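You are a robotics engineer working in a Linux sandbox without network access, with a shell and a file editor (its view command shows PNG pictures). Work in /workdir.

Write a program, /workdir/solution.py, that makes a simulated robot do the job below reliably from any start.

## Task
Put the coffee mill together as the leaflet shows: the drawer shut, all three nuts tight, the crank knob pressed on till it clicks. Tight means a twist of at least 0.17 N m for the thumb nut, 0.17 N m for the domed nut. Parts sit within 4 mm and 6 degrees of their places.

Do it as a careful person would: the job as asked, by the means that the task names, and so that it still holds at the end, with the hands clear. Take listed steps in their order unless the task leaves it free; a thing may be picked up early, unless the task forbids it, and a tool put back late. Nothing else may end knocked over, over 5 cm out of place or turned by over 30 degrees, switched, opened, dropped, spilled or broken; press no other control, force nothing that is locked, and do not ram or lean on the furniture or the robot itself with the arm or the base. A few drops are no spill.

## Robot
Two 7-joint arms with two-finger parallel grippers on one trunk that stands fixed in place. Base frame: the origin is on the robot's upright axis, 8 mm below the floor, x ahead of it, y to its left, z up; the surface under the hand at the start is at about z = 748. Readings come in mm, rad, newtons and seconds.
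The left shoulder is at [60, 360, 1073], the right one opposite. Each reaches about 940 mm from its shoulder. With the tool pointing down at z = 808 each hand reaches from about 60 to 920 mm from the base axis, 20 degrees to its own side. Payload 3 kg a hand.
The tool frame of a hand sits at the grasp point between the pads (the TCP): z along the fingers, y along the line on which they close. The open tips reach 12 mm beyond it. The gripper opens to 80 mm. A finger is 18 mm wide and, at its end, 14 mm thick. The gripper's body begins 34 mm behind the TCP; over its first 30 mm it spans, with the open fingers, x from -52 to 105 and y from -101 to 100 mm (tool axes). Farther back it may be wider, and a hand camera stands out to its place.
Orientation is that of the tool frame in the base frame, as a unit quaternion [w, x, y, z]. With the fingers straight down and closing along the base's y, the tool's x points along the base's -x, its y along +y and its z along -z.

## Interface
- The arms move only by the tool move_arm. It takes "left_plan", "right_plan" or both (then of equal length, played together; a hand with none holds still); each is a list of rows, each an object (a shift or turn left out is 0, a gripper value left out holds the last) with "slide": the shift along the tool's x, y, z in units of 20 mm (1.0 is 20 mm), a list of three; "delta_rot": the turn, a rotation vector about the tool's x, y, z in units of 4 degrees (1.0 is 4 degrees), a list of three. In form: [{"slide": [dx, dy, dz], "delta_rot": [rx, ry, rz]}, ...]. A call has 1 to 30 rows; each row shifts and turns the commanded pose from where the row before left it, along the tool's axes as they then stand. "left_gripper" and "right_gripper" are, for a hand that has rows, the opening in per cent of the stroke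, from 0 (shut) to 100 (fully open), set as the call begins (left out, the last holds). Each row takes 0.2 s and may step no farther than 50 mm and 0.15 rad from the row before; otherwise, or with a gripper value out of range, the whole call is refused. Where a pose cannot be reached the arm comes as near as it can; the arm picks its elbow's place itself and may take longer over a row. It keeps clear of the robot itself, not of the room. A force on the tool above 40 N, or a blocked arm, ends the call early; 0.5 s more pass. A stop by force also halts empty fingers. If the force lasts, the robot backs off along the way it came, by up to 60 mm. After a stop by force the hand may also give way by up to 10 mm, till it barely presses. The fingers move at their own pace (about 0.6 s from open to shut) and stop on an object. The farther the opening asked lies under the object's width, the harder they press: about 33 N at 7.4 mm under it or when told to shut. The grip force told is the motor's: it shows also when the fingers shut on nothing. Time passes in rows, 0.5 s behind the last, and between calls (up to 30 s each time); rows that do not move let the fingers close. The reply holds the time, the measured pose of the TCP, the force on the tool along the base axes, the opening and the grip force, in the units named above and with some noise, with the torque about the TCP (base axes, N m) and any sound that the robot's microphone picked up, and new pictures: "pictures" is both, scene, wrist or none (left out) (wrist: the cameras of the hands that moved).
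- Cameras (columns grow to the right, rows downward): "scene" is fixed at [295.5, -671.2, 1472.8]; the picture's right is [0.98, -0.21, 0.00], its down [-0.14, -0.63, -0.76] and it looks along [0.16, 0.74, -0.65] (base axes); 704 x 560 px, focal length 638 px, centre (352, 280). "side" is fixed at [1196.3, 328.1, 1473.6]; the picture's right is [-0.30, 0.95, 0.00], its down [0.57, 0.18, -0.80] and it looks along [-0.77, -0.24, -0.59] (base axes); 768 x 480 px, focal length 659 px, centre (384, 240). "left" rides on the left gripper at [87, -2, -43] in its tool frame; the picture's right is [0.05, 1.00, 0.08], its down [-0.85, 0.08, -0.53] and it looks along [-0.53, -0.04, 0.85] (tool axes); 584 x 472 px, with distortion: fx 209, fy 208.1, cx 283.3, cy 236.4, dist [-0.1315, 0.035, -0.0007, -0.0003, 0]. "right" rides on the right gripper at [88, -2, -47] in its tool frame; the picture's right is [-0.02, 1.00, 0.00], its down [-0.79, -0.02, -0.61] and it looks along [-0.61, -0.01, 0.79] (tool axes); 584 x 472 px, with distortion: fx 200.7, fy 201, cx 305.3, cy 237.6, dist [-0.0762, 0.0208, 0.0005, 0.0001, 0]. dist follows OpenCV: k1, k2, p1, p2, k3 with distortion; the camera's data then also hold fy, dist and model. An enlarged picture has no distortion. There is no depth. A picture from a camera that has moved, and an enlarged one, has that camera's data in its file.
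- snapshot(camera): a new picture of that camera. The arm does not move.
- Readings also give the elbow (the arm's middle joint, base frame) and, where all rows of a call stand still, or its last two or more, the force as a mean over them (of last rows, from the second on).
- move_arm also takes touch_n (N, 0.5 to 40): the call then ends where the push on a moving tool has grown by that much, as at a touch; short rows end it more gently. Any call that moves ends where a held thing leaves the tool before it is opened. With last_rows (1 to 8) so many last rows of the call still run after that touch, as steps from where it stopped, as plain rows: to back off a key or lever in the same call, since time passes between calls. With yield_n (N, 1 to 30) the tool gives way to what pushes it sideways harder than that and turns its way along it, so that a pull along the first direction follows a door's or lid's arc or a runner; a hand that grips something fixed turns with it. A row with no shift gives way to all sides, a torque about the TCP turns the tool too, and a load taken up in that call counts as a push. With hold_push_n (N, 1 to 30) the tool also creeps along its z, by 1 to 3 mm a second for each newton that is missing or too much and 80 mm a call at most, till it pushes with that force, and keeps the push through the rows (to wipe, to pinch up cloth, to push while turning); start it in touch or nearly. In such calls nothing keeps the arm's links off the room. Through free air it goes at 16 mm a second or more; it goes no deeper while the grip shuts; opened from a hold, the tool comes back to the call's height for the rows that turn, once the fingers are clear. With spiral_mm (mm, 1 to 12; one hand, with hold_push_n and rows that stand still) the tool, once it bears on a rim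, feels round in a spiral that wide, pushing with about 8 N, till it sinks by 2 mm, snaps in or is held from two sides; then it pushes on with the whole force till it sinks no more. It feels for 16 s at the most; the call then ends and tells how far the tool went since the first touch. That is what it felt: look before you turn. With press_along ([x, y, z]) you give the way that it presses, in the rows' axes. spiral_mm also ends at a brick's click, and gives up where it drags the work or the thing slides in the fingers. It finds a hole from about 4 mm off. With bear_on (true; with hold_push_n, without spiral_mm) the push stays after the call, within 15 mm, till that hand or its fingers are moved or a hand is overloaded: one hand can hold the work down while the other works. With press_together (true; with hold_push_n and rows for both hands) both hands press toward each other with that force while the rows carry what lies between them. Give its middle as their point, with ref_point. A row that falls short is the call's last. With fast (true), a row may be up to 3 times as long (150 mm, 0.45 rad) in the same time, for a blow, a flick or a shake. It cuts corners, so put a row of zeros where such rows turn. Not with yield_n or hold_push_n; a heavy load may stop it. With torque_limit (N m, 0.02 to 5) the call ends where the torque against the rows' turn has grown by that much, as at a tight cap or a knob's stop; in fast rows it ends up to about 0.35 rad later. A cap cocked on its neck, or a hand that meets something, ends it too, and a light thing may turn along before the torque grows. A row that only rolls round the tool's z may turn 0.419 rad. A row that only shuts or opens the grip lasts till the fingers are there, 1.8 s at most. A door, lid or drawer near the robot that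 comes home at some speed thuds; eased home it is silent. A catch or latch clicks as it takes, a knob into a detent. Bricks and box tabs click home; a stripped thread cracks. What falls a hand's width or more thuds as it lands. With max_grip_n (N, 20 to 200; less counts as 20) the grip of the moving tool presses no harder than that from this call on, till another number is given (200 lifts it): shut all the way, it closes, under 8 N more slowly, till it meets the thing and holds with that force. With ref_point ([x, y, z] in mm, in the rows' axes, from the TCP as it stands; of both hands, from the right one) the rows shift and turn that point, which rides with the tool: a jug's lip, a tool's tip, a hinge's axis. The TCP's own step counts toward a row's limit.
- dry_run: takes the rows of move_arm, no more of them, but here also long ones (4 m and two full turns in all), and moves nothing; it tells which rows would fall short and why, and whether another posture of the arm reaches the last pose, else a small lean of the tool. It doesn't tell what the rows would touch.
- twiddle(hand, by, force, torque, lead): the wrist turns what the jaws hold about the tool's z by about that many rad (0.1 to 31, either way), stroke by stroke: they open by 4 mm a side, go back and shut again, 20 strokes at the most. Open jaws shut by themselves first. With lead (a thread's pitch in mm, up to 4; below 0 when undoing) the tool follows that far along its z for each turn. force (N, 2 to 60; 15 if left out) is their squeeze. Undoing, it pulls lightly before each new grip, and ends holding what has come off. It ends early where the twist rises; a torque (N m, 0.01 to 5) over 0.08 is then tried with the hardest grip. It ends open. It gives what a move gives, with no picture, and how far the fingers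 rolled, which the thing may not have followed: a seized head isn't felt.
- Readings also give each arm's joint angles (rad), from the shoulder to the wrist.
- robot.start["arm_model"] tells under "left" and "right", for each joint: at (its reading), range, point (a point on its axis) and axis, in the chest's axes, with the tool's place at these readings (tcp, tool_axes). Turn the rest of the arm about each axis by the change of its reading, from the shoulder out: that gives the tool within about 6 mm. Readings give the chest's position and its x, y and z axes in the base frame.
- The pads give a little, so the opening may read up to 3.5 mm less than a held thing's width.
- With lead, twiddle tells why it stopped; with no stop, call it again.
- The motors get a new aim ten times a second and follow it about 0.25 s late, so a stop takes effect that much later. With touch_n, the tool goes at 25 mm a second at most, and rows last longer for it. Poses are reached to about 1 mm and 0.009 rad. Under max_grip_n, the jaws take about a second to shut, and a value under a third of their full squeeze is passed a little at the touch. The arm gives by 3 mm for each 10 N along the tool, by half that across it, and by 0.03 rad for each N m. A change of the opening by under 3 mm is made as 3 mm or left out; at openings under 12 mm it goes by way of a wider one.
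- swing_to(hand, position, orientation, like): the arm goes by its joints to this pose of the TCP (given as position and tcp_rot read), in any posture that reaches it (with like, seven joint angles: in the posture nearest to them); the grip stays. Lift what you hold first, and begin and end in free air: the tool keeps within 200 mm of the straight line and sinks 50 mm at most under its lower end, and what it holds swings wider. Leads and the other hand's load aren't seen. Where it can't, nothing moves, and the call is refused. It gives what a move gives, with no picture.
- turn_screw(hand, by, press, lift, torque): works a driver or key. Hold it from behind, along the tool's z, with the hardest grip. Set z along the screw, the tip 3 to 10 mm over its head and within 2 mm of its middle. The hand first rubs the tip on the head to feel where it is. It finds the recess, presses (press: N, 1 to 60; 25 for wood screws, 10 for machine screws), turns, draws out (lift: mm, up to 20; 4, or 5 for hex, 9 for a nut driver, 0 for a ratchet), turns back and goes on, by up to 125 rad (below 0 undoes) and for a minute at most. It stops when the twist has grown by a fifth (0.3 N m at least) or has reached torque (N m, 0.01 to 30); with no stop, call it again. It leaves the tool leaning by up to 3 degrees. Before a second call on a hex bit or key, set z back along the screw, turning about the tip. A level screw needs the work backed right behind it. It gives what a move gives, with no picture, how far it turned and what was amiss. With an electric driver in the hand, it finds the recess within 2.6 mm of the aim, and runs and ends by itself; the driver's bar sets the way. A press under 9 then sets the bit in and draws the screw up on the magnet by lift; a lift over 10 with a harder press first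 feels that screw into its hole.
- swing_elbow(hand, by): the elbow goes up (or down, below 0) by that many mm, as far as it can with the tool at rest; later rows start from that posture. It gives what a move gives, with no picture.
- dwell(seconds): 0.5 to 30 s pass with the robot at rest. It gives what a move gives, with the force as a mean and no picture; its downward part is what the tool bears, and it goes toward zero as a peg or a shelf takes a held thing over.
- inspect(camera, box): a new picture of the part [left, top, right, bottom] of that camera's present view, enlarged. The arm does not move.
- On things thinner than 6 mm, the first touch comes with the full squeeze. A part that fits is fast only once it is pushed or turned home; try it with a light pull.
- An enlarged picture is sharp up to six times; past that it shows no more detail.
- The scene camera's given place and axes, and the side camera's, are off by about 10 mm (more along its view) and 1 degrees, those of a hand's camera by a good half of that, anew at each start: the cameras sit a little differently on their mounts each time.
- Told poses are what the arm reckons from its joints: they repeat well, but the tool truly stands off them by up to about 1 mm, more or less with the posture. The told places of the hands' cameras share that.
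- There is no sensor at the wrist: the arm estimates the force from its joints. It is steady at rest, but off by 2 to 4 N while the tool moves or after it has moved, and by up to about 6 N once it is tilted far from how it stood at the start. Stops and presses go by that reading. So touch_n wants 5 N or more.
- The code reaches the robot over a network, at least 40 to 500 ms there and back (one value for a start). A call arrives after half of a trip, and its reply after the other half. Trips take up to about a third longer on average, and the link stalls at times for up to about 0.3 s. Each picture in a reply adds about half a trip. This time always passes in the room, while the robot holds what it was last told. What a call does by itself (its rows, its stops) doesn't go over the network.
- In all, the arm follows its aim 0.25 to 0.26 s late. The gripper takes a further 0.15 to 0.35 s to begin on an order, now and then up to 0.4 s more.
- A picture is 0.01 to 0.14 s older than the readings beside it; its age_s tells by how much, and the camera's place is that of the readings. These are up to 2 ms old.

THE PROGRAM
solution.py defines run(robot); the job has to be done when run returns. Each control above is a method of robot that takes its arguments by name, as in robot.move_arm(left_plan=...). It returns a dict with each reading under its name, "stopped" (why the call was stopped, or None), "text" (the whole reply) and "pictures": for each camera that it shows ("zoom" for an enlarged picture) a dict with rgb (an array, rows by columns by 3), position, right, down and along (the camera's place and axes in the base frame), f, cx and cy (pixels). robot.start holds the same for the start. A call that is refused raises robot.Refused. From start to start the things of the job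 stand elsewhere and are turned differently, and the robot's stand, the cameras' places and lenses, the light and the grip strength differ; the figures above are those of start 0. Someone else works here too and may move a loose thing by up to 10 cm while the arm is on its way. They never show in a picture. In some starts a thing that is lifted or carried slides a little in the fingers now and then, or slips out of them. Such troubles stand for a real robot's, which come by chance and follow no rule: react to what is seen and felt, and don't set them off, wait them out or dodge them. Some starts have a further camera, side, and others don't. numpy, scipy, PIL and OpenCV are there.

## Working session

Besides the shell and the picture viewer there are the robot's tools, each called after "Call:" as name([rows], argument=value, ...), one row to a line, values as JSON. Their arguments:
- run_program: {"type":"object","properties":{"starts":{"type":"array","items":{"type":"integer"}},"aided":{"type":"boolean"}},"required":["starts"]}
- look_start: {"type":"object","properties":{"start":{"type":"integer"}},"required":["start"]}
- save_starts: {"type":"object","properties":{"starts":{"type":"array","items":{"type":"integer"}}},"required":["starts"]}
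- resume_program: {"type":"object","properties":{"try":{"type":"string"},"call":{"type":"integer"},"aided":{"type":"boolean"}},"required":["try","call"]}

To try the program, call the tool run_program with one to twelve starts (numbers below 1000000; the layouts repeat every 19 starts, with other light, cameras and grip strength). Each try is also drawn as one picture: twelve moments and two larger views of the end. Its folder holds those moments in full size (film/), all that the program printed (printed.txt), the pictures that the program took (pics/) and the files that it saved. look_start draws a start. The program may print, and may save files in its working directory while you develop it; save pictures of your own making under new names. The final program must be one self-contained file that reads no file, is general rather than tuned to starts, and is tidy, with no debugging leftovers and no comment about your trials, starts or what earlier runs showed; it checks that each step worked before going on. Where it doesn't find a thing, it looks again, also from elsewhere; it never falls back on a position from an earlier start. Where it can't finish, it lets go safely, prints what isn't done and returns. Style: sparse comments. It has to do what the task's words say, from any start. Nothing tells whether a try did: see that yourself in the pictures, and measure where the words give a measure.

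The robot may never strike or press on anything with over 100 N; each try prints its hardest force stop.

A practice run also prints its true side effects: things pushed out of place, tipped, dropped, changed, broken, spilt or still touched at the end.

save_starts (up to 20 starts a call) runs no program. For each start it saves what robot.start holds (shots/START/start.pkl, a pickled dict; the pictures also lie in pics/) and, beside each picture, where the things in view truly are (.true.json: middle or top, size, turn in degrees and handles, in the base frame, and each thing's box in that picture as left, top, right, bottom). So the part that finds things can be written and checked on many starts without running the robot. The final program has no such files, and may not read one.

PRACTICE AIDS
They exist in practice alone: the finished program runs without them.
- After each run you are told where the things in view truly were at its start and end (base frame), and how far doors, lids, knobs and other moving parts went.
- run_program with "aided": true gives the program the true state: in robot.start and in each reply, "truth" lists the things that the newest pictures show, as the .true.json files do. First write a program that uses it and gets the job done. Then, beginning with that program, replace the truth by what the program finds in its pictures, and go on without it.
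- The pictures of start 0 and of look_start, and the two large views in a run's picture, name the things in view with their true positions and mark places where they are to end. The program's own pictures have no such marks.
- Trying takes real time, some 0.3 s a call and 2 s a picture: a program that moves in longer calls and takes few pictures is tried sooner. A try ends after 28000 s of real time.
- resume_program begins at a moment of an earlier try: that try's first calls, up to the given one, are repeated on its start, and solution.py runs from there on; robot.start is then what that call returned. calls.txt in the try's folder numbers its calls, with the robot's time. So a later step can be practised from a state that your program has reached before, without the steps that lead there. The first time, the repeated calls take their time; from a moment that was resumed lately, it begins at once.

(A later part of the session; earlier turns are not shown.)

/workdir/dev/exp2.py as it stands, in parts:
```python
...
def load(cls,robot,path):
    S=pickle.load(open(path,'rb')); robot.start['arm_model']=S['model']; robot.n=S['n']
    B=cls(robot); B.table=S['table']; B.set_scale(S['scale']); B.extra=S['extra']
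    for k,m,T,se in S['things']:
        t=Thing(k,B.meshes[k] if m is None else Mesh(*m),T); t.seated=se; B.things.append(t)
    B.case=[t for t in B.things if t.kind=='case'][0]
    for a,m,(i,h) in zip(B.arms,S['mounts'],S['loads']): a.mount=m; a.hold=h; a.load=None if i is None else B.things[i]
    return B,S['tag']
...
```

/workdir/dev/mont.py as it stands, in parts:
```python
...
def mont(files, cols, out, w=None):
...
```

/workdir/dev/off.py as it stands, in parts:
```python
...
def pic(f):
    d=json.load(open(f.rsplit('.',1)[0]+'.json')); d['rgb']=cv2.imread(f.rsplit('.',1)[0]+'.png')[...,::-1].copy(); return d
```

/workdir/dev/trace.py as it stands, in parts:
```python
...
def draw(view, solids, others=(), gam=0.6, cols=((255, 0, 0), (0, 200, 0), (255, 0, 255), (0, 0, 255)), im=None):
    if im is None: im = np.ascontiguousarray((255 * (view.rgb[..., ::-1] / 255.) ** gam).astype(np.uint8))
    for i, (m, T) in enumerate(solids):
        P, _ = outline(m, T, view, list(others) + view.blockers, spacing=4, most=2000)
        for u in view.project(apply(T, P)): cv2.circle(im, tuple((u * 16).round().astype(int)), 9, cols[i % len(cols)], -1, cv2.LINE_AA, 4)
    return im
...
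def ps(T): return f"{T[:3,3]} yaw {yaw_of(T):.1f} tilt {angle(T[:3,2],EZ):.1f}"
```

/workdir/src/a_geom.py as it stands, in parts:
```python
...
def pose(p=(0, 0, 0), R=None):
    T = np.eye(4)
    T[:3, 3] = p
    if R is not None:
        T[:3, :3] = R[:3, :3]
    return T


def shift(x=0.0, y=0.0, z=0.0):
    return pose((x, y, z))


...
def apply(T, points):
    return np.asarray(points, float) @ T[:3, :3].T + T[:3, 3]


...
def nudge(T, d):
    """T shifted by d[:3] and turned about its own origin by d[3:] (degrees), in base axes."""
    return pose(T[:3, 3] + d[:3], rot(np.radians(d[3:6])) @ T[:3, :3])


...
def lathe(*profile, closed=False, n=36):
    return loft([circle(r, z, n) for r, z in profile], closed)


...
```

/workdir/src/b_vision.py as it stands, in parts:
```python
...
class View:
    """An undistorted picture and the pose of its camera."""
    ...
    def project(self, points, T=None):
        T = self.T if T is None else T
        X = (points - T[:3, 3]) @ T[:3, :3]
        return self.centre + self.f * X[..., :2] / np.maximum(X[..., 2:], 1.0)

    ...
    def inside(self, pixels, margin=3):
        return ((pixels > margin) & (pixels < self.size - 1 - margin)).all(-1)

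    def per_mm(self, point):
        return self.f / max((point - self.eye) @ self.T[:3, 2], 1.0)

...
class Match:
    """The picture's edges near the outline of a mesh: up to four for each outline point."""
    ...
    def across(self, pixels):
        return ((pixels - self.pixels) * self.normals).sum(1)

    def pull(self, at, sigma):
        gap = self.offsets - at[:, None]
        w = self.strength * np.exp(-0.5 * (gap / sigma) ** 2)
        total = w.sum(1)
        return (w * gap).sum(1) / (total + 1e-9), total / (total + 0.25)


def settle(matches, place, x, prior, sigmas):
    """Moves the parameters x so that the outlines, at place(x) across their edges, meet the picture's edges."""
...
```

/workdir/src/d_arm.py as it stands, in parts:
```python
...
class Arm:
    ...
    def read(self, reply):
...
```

View /workdir/start0/pics/000_scene.png

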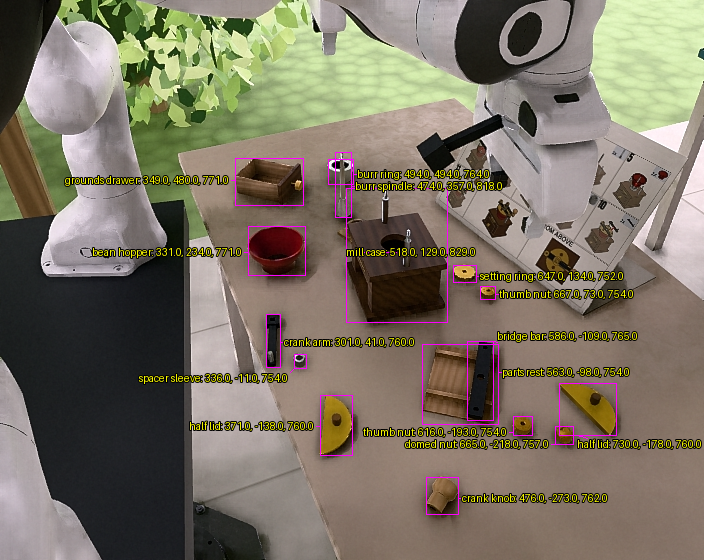

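```bash
cd /workdir && ls runs runs/018_start0 runs/018_start0/film pics v; cut -c1-220 runs/018_start0/printed.txt; cat dev/off.py dev/layouts.py dev/mont.py dev/shape.py
```

```text
pics:

runs:
002_start0
003_start0
004_start0
005_start0
006_start0
007_start0
009_start0
010_start0
011_start0
012_start0
013_start0
014_start0
015_start0
016_start0
017_start0
018_start0

runs/018_start0:
calls.txt
film
film.png
fit
hover_240.jpg
hover_317.jpg
pics
printed.txt
solution.py
state_245.pkl
state_317.pkl

runs/018_start0/film:
00_278s.png
01_294s.png
02_330s.png
03_349s.png
04_368s.png
05_388s.png
06_432s.png
07_455s.png
08_480s.png
09_514s.png
10_640s.png
11_641s.png

v:
a.png
b.png
c.png
   > 278.0 left 2.18 times; it has an f, cx and cy of its own
   > 278.0 right 2.18 times; it has an f, cx and cy of its own
take bridge right [ 585.68 -108.97  761.3 ] yaw 63.7 tilt 0.0 0.77 [ 0.47  0.62  0.    1.99 -0.01  0.55 -0.63]
  width 20.3 20.7 33.1
  inhand [-0.34  0.22 -0.12] yaw 0.1 tilt 0.1 0.76 20.3 [27.12  0.47 13.48] [0.3 0.1]
  mill [-0.27 -0.05 -0.33] yaw 0.2 tilt 0.0 0.68
  mill [-0.17  0.28 -0.64] yaw -0.0 tilt 0.0 0.62
  host [ 0.    0.   53.75] yaw 1.5 tilt 0.1 [  0.03   0.13 193.75] 0.68
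  inhand [ 0.76 -0.19 -3.  ] yaw 0.3 tilt 4.7 0.76 20.3 [26.34  0.28 16.48] [4.96 0.1 ]
  down to 22.54 [ 0.18 -0.29 -0.  ] yaw 0.1 tilt 0.2 [-1.   1.2 -2.1]
    peck 0 0.16 [ 0.45 -0.32 -0.  ] yaw -0.5 tilt 0.2 [-0.7  0.2  1. ]
    peck 1 0.36 [ 0.19  0.28 -0.  ] yaw 0.1 tilt 0.3 [-1.3  0.8  2.1]
    peck 2 0.26 [ 0.3   0.52 -0.  ] yaw 0.1 tilt 0.2 [-1.5  0.5  2.9]
    peck 3 0.46 [ 0.29  0.42 -0.  ] yaw 0.1 tilt 0.2 [-0.4 -0.4  2.5]
    peck 4 0.26 [-0.33  0.05 -0.  ] yaw 0.1 tilt 0.2 [-0.7  0.4  1.8]
    peck 5 0.36 [ 0.77 -0.11 -0.  ] yaw 0.1 tilt 0.2 [-0.5  0.1  1.6]
    peck 6 0.32 [ 0.71  1.15 -0.  ] yaw -0.0 tilt 0.3 [-0.6 -1.   1.9]
    peck 7 0.06 [ 0.12 -1.12 -0.  ] yaw 0.1 tilt 0.3 [-1.7 -0.2  2.4]
    peck 8 0.36 [ 1.26 -0.27 -0.  ] yaw 0.1 tilt 0.3 [-2.4  0.3  2. ]
    peck 9 0.14 [-0.98  0.22 -0.  ] yaw -0.0 tilt 0.6 [0.1 1.2 2.6]
    peck 10 0.48 [ 0.08 -1.   -0.  ] yaw 0.1 tilt 0.1 [-1.   1.5  3.1]
    peck 11 0.58 [ 0.38  1.14 -0.  ] yaw -0.4 tilt 0.4 [-1.4  3.5  0.4]
    peck 12 0.08 [-0.92 -1.09 -0.  ] yaw 0.1 tilt 0.1 [-1.9  1.5  2.9]
    peck 13 0.22 [ 1.03 -0.5  -0.  ] yaw 0.1 tilt 0.2 [-0.9 -0.7  2.1]
    peck 14 0.38 [-0.82  1.2  -0.  ] yaw -0.3 tilt 0.1 [-1.   0.8  0.4]
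    peck 15 0.5 [-0.29 -1.67 -0.  ] yaw 0.1 tilt 0.2 [-1.8 -0.3  1. ]
mate bridge 22.03652683852688 [-1.8 -0.3  1. ]
 seated [-0.14  0.4   1.23] yaw 0.1 tilt 0.1 0.75
   T bridge bar [520.0, 129.0, 895.0] -87.0 0 [891.0, 899.0]
== saved 245 4
take thumb nut right [ 615.88 -192.7   747.77] yaw 105.3 tilt 0.0 0.5 [ 0.2   0.59  0.08  2.08 -0.1   0.47 -1.48]
  width 21.8 22.6 33.5
  inhand [ 1.92 -0.27 -0.51] yaw 0.0 tilt 3.1 0.53 21.8 [-1.89  0.24 15.83] [ 3.3  -0.22]
  mill [-0.02 -0.89  0.37] yaw 0.5 tilt 0.0 0.6
  mill [ 0.48 -0.38  0.31] yaw 0.5 tilt 0.0 0.62
  inhand [0.04 0.27 0.  ] yaw -0.0 tilt 0.4 0.53 21.8 [-1.93  0.51 15.82] [ 3.74 -0.22]
  down to 4.42 [ 0.01 -0.2   0.  ] yaw -0.1 tilt 0.0 [-1.4  1.7  0. ]
    peck 0 -0.2 [0.16 0.27 0.  ] yaw -0.1 tilt 0.1 [-2.1 -1.2  3.3]
    peck 1 -0.0 [-0.25  0.1   0.  ] yaw -0.1 tilt 0.1 [-0.8  1.4  2.9]
    peck 2 0.3 [ 0.06 -0.9   0.  ] yaw -0.1 tilt 0.0 [-1.3 -0.2  2.9]
    peck 3 0.1 [0.47 0.35 0.  ] yaw -0.1 tilt 0.1 [-0.6 -1.   3.9]
    peck 4 0.2 [-0.02 -0.6   0.  ] yaw -0.1 tilt 0.0 [-1.8 -0.8  3.7]
    peck 5 0.2 [0.26 0.26 0.  ] yaw -0.1 tilt 0.1 [-1.7 -0.5  2.7]
    peck 6 0.3 [-0.14  0.3   0.  ] yaw 0.4 tilt 0.1 [-1.3  1.5  3.9]
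    peck 7 0.1 [-0.3  -0.59  0.  ] yaw 0.4 tilt 0.1 [-0.9  0.1  2.1]
    peck 8 0.2 [-0.02  0.58  0.  ] yaw -0.1 tilt 0.1 [-0.9 -0.8  2.8]
    peck 9 0.1 [-0.55  0.02  0.  ] yaw -0.1 tilt 0.1 [-2.5  0.1  4.5]
    peck 10 0.3 [ 0.44 -0.05  0.  ] yaw -0.1 tilt 0.1 [-2.1  1.2  3.4]
    peck 11 2.81 [1.12 0.28 0.  ] yaw 0.4 tilt 0.6 [ 1.6  4.5 -1.4]
  down to -0.68 [ 1.31  0.12 -0.  ] yaw 0.6 tilt 0.4 [0.4 2.3 4.8]
mate thumb nut 6.316970954335922 [0.4 2.3 4.8]
== saved 317 4
   > 514.5 right fingers rolled: 6.283 | strokes: 3
[-2.42 -0.8   4.48] yaw -179.8 tilt 7.5 34.8 [-0.9  1.9  0.1] [-0.2  -0.16 -0.18]
  nut [-0.01 -0.35  6.8 ] yaw -0.0 tilt 0.0 0.5251086479836181
   T thumb nut [667.0, 73.0, 754.0] 68.0 0 [748.0, 761.0]
   T thumb nut [523.0, 70.0, 911.0] 22.0 0 [904.0, 917.0]
   T mill case [520.0, 129.0, 829.0] -88.0 0 [748.0, 910.0]
   > 575.0 right fingers rolled: 12.601 | strokes: 6
[ 0.67 -0.75  2.72] yaw -2.1 tilt 0.6 34.8 [-0.7  2.3 -0.7] [-0.31 -0.09 -0.02]
  nut [ 0.07 -0.31  4.01] yaw -0.0 tilt 0.0 0.5536022017785905
   T thumb nut [667.0, 73.0, 754.0] 68.0 0 [748.0, 761.0]
   T thumb nut [523.0, 69.0, 909.0] 19.0 0 [902.0, 915.0]
   T mill case [521.0, 129.0, 829.0] -87.0 0 [748.0, 910.0]
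   > 640.5 right fingers rolled: 18.85 | strokes: 7
[-2.51 -1.49  0.56] yaw 176.8 tilt 7.2 34.8 [-0.6  0.6 -0.3] [-0.13  0.   -0.06]
  nut [-0.01  0.    0.7 ] yaw -0.0 tilt 0.0 0.40954561354147506
   T thumb nut [667.0, 73.0, 754.0] 68.0 0 [748.0, 761.0]
   T thumb nut [523.0, 69.0, 906.0] 18.0 0 [900.0, 912.0]
   T mill case [521.0, 128.0, 829.0] -87.0 0 [748.0, 910.0]
import glob,pickle,sys
for f in sorted(glob.glob('/workdir/src/*.py'))+['/workdir/dev/trace.py','/workdir/dev/exp2.py']: exec(compile(open(f).read(),f,'exec'))
TR['draw']=False
sys.path.insert(0,'/workdir/dev')
from mont import mont
class Fake:
    def __init__(s,n): s.start=pickle.load(open(f'/workdir/shots/{n}/start.pkl','rb'))
import json
def pic(f):
    d=json.load(open(f.rsplit('.',1)[0]+'.json')); d['rgb']=cv2.imread(f.rsplit('.',1)[0]+'.png')[...,::-1].copy(); return d
import json,glob,pickle,numpy as np,os
def things(s):
    T={}
    for f in glob.glob(f'/workdir/shots/{s}/pics/*.true.json'):
        for t in json.load(open(f))['things']: T[(t['name'],tuple(t['centre']))]=t
    return list(T.values())
if __name__=='__main__':
  for L in range(19):
    for s in (L,L+19):
        T=things(s)
        if not T: print(s,'none'); continue
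        c=[t for t in T if t['name']=='mill case']
        r=lambda t,sg: np.hypot(t['centre'][0]-60,t['centre'][1]-360*sg)
        J=[t for t in T if t['name'] not in('parts rest','spindle holder') and 'leaflet' not in t['name']]
        near=min(J,key=lambda t:min(r(t,1),r(t,-1))); far=max(J,key=lambda t:min(r(t,1),r(t,-1)))
        print(s,len(T),c and (c[0]['centre'],c[0]['yaw']),'near',near['name'],int(r(near,1)),int(r(near,-1)),'far',far['name'],int(min(r(far,1),r(far,-1))),[(t['name'],t['tilt']) for t in T if t['tilt']>2 and t['name']!='crank knob'])
import sys, cv2, numpy as np
def mont(files, cols, out, w=None):
    ims=[cv2.imread(f) if isinstance(f,str) else f for f in files]
    if w: ims=[cv2.resize(i,(w,int(i.shape[0]*w/i.shape[1])),interpolation=cv2.INTER_AREA if w<i.shape[1] else cv2.INTER_CUBIC) for i in ims]
    H=max(i.shape[0] for i in ims);W=max(i.shape[1] for i in ims)
    rows=(len(ims)+cols-1)//cols
    M=np.zeros((rows*H,cols*W,3),np.uint8)
    for k,i in enumerate(ims):
        M[k//cols*H:k//cols*H+i.shape[0],k%cols*W:k%cols*W+i.shape[1]]=i
    cv2.imwrite(out,M)
if __name__=='__main__':
    mont(sys.argv[4:],int(sys.argv[2]),sys.argv[1],int(sys.argv[3]) or None)
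from tri import *
def draw(view,solids,others=(),gam=0.6,k=1,flip=True):
    im=(255*(view.rgb[...,::-1]/255.)**gam).astype(np.uint8)
    if k!=1: im=cv2.resize(im,None,fx=k,fy=k,interpolation=cv2.INTER_CUBIC)
    cols=[(255,0,0),(0,200,0),(255,0,255),(0,0,255)]
    for i,(m,T) in enumerate(solids):
        P,_=outline(m,T,view,[s for j,s in enumerate(solids) if j!=i]+list(others),spacing=4,most=3000)
        for u in (view.project(apply(T,P))+0.5)*k-0.5: cv2.circle(im,tuple((u*16).round().astype(int)),9,cols[i%4],-1,cv2.LINE_AA,4)
    return np.ascontiguousarray(im[::-1,::-1]) if flip else im
def shapefit(build,par,T,views,sides,mounts,reaches,free=None,mprior=None,vprior=0.5,pprior=(3,3,1,.01,.01,3),sprior=3,others=lambda v:(),fprior=1e-5):
    names=[n for n in par if free is None or n in free]; ns=len(names); nv=len(views)
    x=np.zeros(6+18+ns+3*nv)
    mp=[1e-4]*6 if mprior is None else list(mprior)
    prior=np.r_[pprior,mp,[fprior]*3,mp,[fprior]*3,[sprior]*ns,[vprior]*3*nv]
    f0=[(v.f,v.centre) for v in views]
    def state(x):
        p=dict(par); 
        for n,d in zip(names,x[24:24+ns]): p[n]=par[n]+d
        M={s:mounts[s]@nudge(np.eye(4),x[6+9*i:12+9*i]) for i,s in enumerate(('left','right'))}
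        for i,(v,s) in enumerate(zip(views,sides)):
            v.T=pose(x[24+ns+3*i:27+ns+3*i])@v.told@M[s]; j=12+9*(s=='right')
            v.f=f0[i][0]*(1+x[j]/100); v.centre=f0[i][1]+x[j+1:j+3]
        return p,nudge(T,x[:6]),M
    cache={}
    def mesh(p):
        k=tuple(p.values())
        if k not in cache: cache[k]=build(**p)
        return cache[k]
    for reach in reaches:
        p,Tn,M=state(x); m=mesh(p)
        ms=[Match(m,Tn,v,others(v),reach) for v in views]
        def place(x):
            p,Tn,M=state(x); V=mesh(p).V
            return [a.across(a.view.project(apply(Tn,V[a.source[0][:,0]]*(1-a.source[1])+V[a.source[0][:,1]]*a.source[1]))) for a in ms]
        x=settle(ms,place,x,prior,[reach/2,reach/3.5])
    q=[round(float(a.pull(b,1.0)[1].mean()),2) for a,b in zip(ms,place(x))]
    p,Tn,M=state(x)
    print({k:round(float(v),2) for k,v in p.items()}); print('pose',Tn[:3,3].round(2),round(yaw_of(Tn),2),round(angle(Tn[:3,2],EZ),2),'q',q)
    print('viewoff',x[24+ns:].reshape(-1,3).round(1).tolist())
    if mprior is not None: print('mount',x[6:24].reshape(2,9).round(2))
    return p,Tn,M
def case(ba,bb,bh,wa,wb,ta,tb,t0,t1,hr,sx,sr,sz,tr,tz,oa,oz,la,l0,l1):
    m=block(-ba,ba,-bb,bb,0,bh)+holed_plate(ta,tb,hr,t0,t1)
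    face=lambda a,z0,z1,y:np.array([[a,y,z1],[a,y,z0],[-a,y,z0],[-a,y,z1]],float)
    m+=loft([face(oa,bh+.02,oz,wb-9),face(oa,bh+.02,oz,-wb),face(wa,bh+.01,t0,-wb),face(wa,bh+.01,t0,wb)])
    m+=block(-la,la,-wb-.1,-wb,l0,l1)
    for x in (-sx,sx): m+=lathe((sr,t1),(sr,sz),(tr,sz),(tr,tz-1.5),(tr-1,tz),n=20).moved(shift(x))
    return m
L4=pickle.load(open('/workdir/runs/004_start0/log.pkl','rb')); L5=pickle.load(open('/workdir/runs/005_start0/log.pkl','rb'))
if __name__=='__main__':
    Z=L4[:9]+L5[4:12]+L5[13:17]; V=[View(z) for z in Z]; S=[z['side'] for z in Z]
    par=dict(ba=74.5,bb=67,bh=10,wa=65,wb=57.5,ta=71,tb=63,t0=80,t1=90,hr=23,sx=59,sr=5,sz=143,tr=3,tz=162,oa=40,oz=50,la=22,l0=58,l1=72)
    T=shift(518,129,747.7)@turn(EZ,-87); M={'left':np.eye(4),'right':np.eye(4)}
    p,T,M=shapefit(case,par,T,V[:17],S[:17],M,[30,20,12,8],free=['ta','tb','t1','hr','sx'],mprior=[5,5,5,.6,.6,.6],vprior=0.05)
    p,T,M=shapefit(case,p,T,V,S,M,[14,10,8,5,4,3,3],mprior=[5,5,5,.6,.6,.6],vprior=0.2,fprior=1)
    print({s:(m[:3,3].round(2),np.degrees(rotvec(m)).round(2)) for s,m in M.items()})
    pickle.dump((p,T,M),open('dev/case0.pkl','wb'))
    mont([draw(V[i],[(case(**p),T)]) for i in (2,3,8,16,17,19)],3,'v/a.png')
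```

```bash
cd /workdir && ls -la --time-style=full-iso runs/018_start0 | cut -c30-; ls runs/018_start0/pics | grep png | tr '\n' ' '; python3 dev/mont.py v/a.png 2 700 runs/018_start0/hover_240.jpg runs/018_start0/film/03_349s.png; sed -n 163,185p runs/018_start0/calls.txt | cut -c1-200
```

```text
4096 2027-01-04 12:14:13.751562960 +0000 .
4096 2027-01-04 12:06:14.259540038 +0000 ..
6557 1970-01-01 00:00:00.000000000 +0000 calls.txt
4096 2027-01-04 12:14:13.735562960 +0000 film
2991 1970-01-01 00:00:00.000000000 +0000 film.png
4096 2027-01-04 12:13:53.875562010 +0000 fit
8245 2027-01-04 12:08:24.102814296 +0000 hover_240.jpg
7280 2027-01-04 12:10:32.885061867 +0000 hover_317.jpg
4096 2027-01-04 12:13:53.830728068 +0000 pics
4533 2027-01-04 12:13:53.878130429 +0000 printed.txt
6975 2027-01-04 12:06:14.265823474 +0000 solution.py
7892 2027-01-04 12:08:29.851595153 +0000 state_245.pkl
7894 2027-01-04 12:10:32.886542289 +0000 state_317.pkl
196_zoom.png 197_left.png 198_right.png 200_zoom.png 202_zoom.png 209_zoom.png 211_zoom.png 212_zoom.png 214_zoom.png 215_zoom.png 280_zoom.png 283_zoom.png 285_zoom.png 287_zoom.png 289_zoom.png 299_zoom.png 301_zoom.png 302_zoom.png 304_zoom.png 305_zoom.png 361_zoom.png 364_zoom.png 367_zoom.png 370_zoom.png 163 278.4 s snapshot
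164 278.7 s snapshot
165 283.0 s move_arm
166 283.3 s inspect
167 285.4 s move_arm
168 285.6 s inspect
169 287.0 s move_arm
170 288.3 s move_arm
171 290.3 s move_arm
172 291.9 s move_arm
173 293.8 s move_arm
174 294.1 s inspect
175 298.1 s move_arm
176 298.3 s inspect
177 298.9 s inspect
178 301.2 s move_arm
179 301.4 s inspect
180 302.1 s inspect
181 304.6 s move_arm
182 305.8 s move_arm
183 306.9 s move_arm
184 313.7 s move_arm
185 315.5 s move_arm
```

View /workdir/v/a.png

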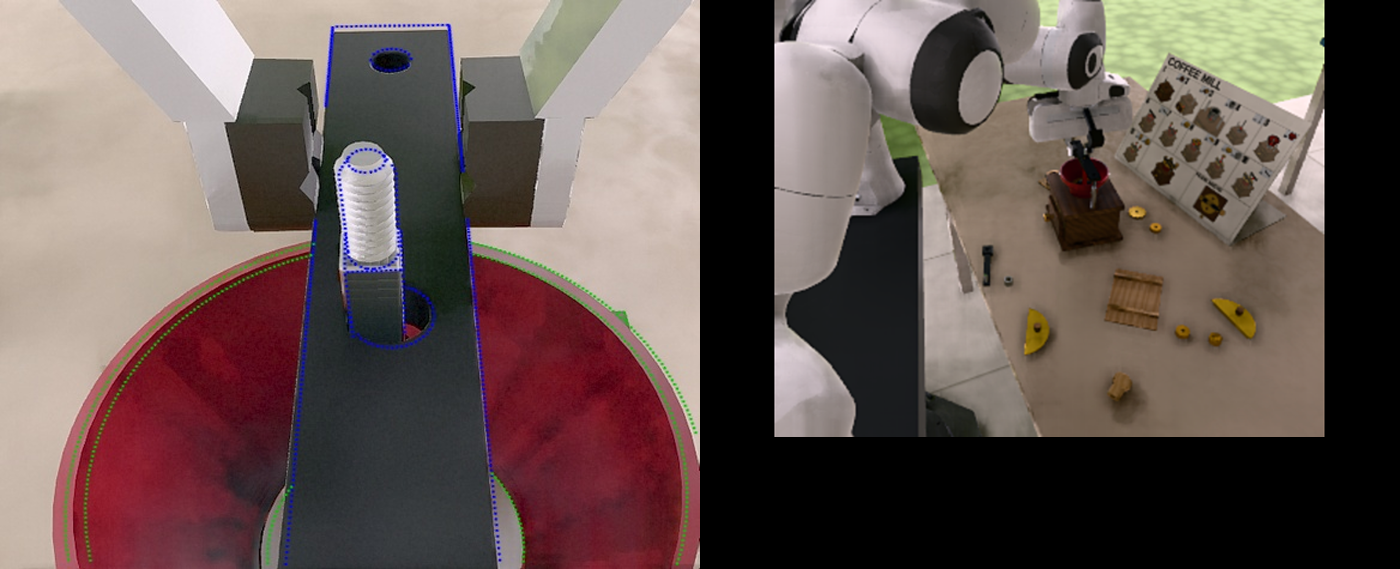

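```bash
cd /workdir && ls runs/018_start0/fit; R=runs/018_start0; python3 dev/mont.py v/a.png 3 520 $R/fit/014.jpg $R/fit/015.jpg $R/fit/016.jpg $R/hover_317.jpg $R/fit/022.jpg $R/fit/023.jpg
```

```text
001.jpg
002.jpg
003.jpg
004.jpg
005.jpg
006.jpg
007.jpg
008.jpg
009.jpg
010.jpg
011.jpg
012.jpg
013.jpg
014.jpg
015.jpg
016.jpg
017.jpg
018.jpg
019.jpg
020.jpg
021.jpg
022.jpg
023.jpg
```

View /workdir/v/a.png

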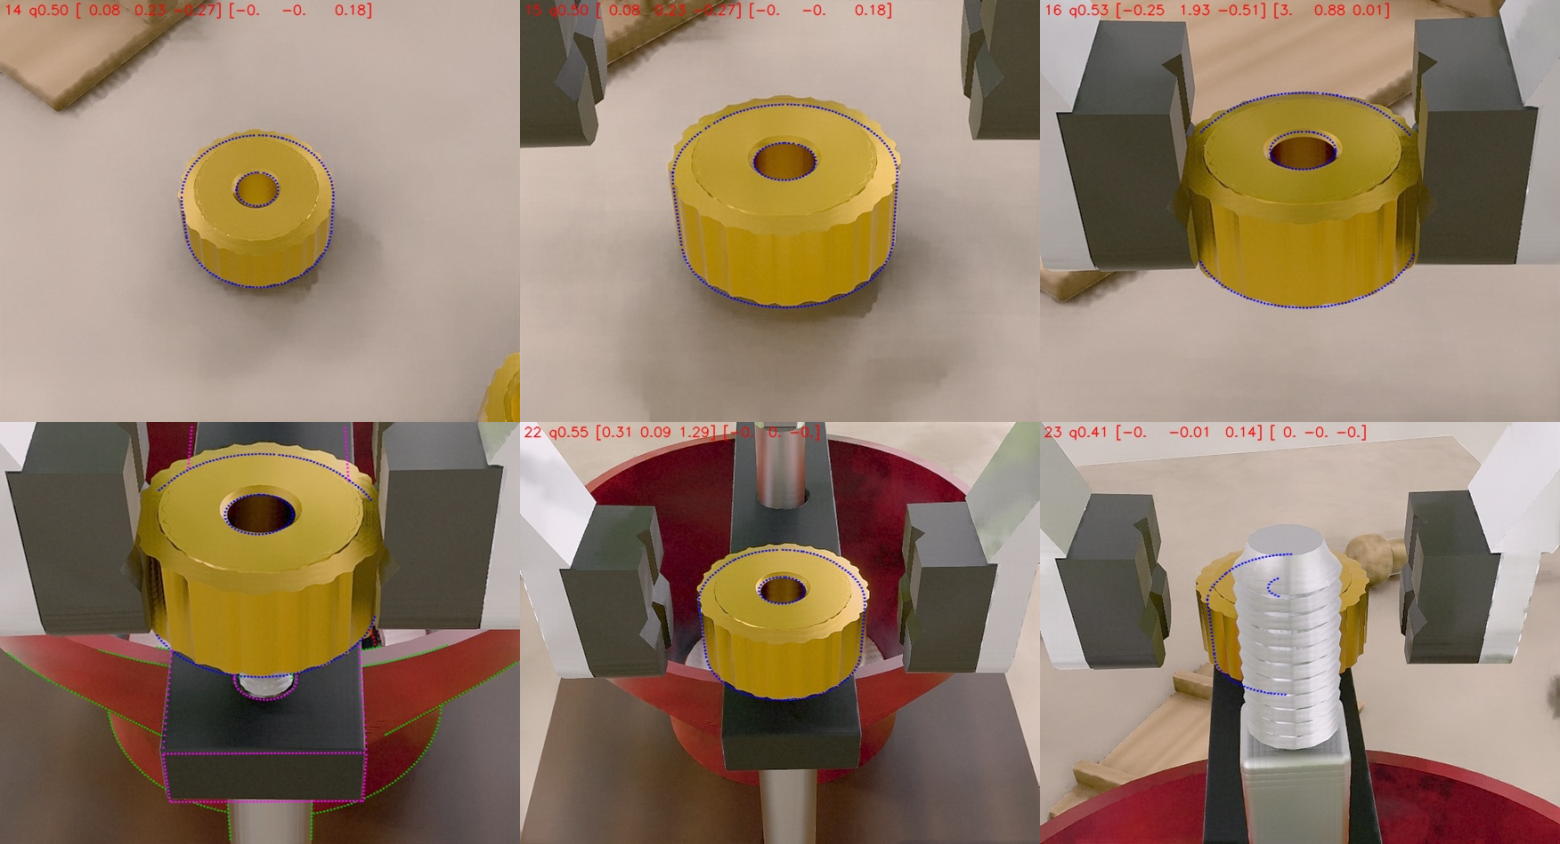

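```bash
cd /workdir && cat >> dev/off.py <<'EOF'
M0=pickle.load(open('/workdir/dev/case0.pkl','rb'))[2]
def shapefit(build,par,T,views,reaches,free=None,pprior=(1,1,.01,.01,.01,1),sprior=1.5,vprior=.1,others=()):
    names=[n for n in par if free is None or n in free]; ns=len(names); nv=len(views)
    x=np.zeros(6+ns+3*nv); prior=np.r_[pprior,[sprior]*ns,[vprior]*3*nv]; T0=[v.T for v in views]
    def state(x):
        p=dict(par)
        for n,d in zip(names,x[6:]): p[n]=par[n]+d
        for i,v in enumerate(views): v.T=pose(x[6+ns+3*i:9+ns+3*i])@T0[i]
        return p,nudge(T,x[:6])
    for reach in reaches:
        p,Tn=state(x); ms=[Match(build(**p),Tn,v,[*others,*v.blockers],reach) for v in views]
        def place(x):
            p,Tn=state(x); V=build(**p).V
            return [a.across(a.view.project(apply(Tn,V[a.source[0][:,0]]*(1-a.source[1])+V[a.source[0][:,1]]*a.source[1]))) for a in ms]
        x=settle(ms,place,x,prior,[reach/2,reach/3.5])
    q=[round(float(a.pull(b,1.2)[1].mean()),2) for a,b in zip(ms,place(x))]
    p,Tn=state(x); print({k:round(float(v),2) for k,v in p.items()},ps(Tn),q)
    return p,Tn
def show(views,solids,cols=3,w=520,others=()): mont([np.ascontiguousarray(draw(v,solids,others)[::-1,::-1]) for v in views],cols,'/workdir/v/a.png',w)
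EOF
cat > dev/t.py <<'EOF'
exec(open('/workdir/dev/off.py').read())
R='/workdir/runs/018_start0/pics/'
V=[View(pic(R+f'{n}_zoom.png'),M0['right']) for n in (285,287)]
def nut(r,z0,z1,rt,zt,rb,zb): return lathe((7.5,0),(7.5,z0),(r,z0),(r,z1),(rt,zt),(4.0,zt),(rb,zb),(rb,0),closed=True)
p,T=shapefit(nut,dict(r=11.6,z0=3.15,z1=12,rt=9.5,zt=13.1,rb=3.2,zb=12.5),shift(615.9,-192.7,748.05),V,[12,8,8,8])
show(V,[(nut(**p),T)],2,750)
EOF
python3 dev/t.py
```

```text
{'r': 11.8, 'z0': 3.04, 'z1': 12.16, 'rt': 9.5, 'zt': 12.79, 'rb': 3.52, 'zb': 12.27} [ 615.79 -192.84  748.05] yaw 0.0 tilt 0.0 [nan, 0.66]<string>:26: RuntimeWarning: Mean of empty slice.
numpy/_core/_methods.py:144: RuntimeWarning: invalid value encountered in scalar divide
  ret = ret.dtype.type(ret / rcount)
```

View /workdir/v/a.png

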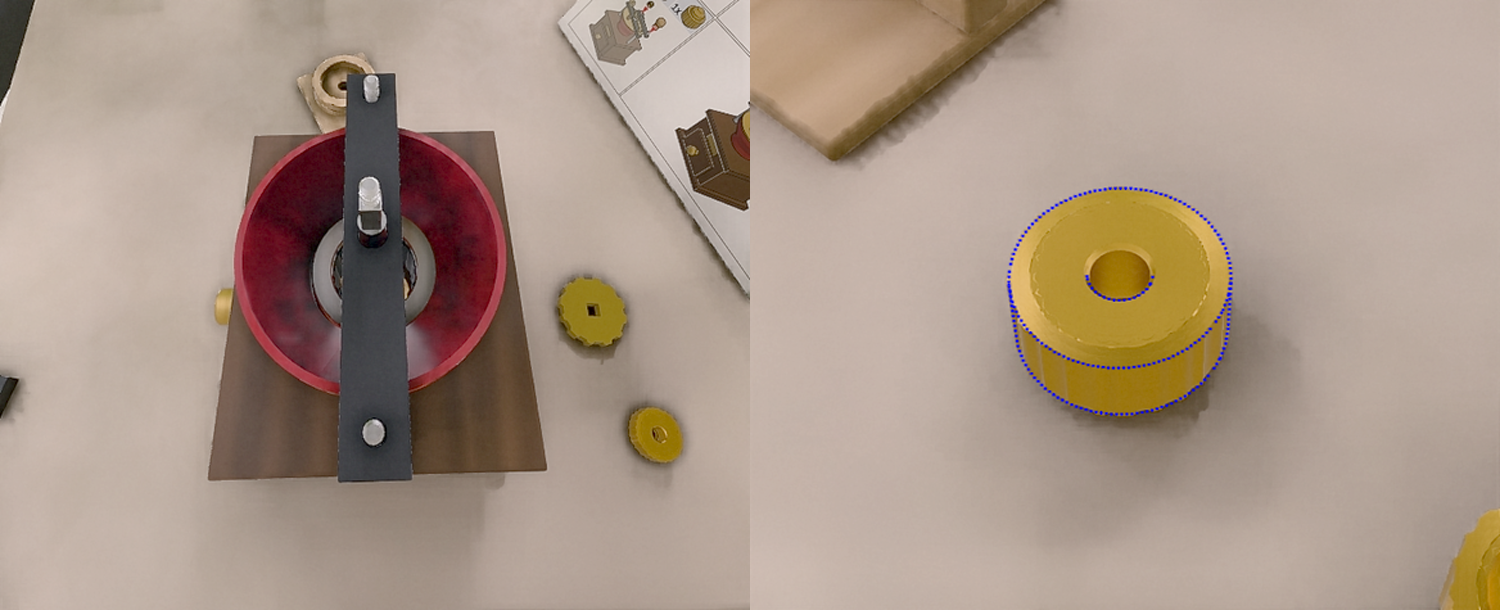

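```bash
cd /workdir && cat > dev/t.py <<'EOF'
exec(open('/workdir/dev/off.py').read())
R='/workdir/runs/018_start0/pics/'
V=[View(pic(R+f'{n}_zoom.png'),M0['right']) for n in (287,289)]
c=np.array([615.9,-192.7,754])
for f in ('004','005'):
    for z in pickle.load(open(f'/workdir/runs/{f}_start0/log.pkl','rb')):
        if 'rgb' in z:
            v=View(z,M0[z['side']])
            if v.inside(v.project(c),40) and v.per_mm(c)>4: V.append(v); print(f,v.per_mm(c),v.eye)
def nut(r,z0,z1,rt,zt,rb,zb): return lathe((7.5,0),(7.5,z0),(r,z0),(r,z1),(rt,zt),(4.0,zt),(rb,zb),(rb,0),closed=True)+lathe((rb,zb-1),(rb,zb))
p,T=shapefit(nut,dict(r=11.7,z0=3.15,z1=11.8,rt=9.5,zt=12.65,rb=3.3,zb=12.0),shift(615.9,-192.7,748.05),V,[12,8,6,5],free='r z0 z1 rb zb'.split())
show(V,[(nut(**p),T)],3,500)
EOF
python3 dev/t.py
```

```text
004 10.753680904273354 [ 611.24 -194.14  878.04]
004 5.481379367553435 [ 423.92 -195.29  875.49]
{'r': 11.82, 'z0': 2.9, 'z1': 12.04, 'rt': 9.5, 'zt': 12.65, 'rb': 3.21, 'zb': 11.88} [ 615.99 -192.56  748.05] yaw 0.4 tilt 0.0 [0.69, 0.66, 0.54, 0.77]
```

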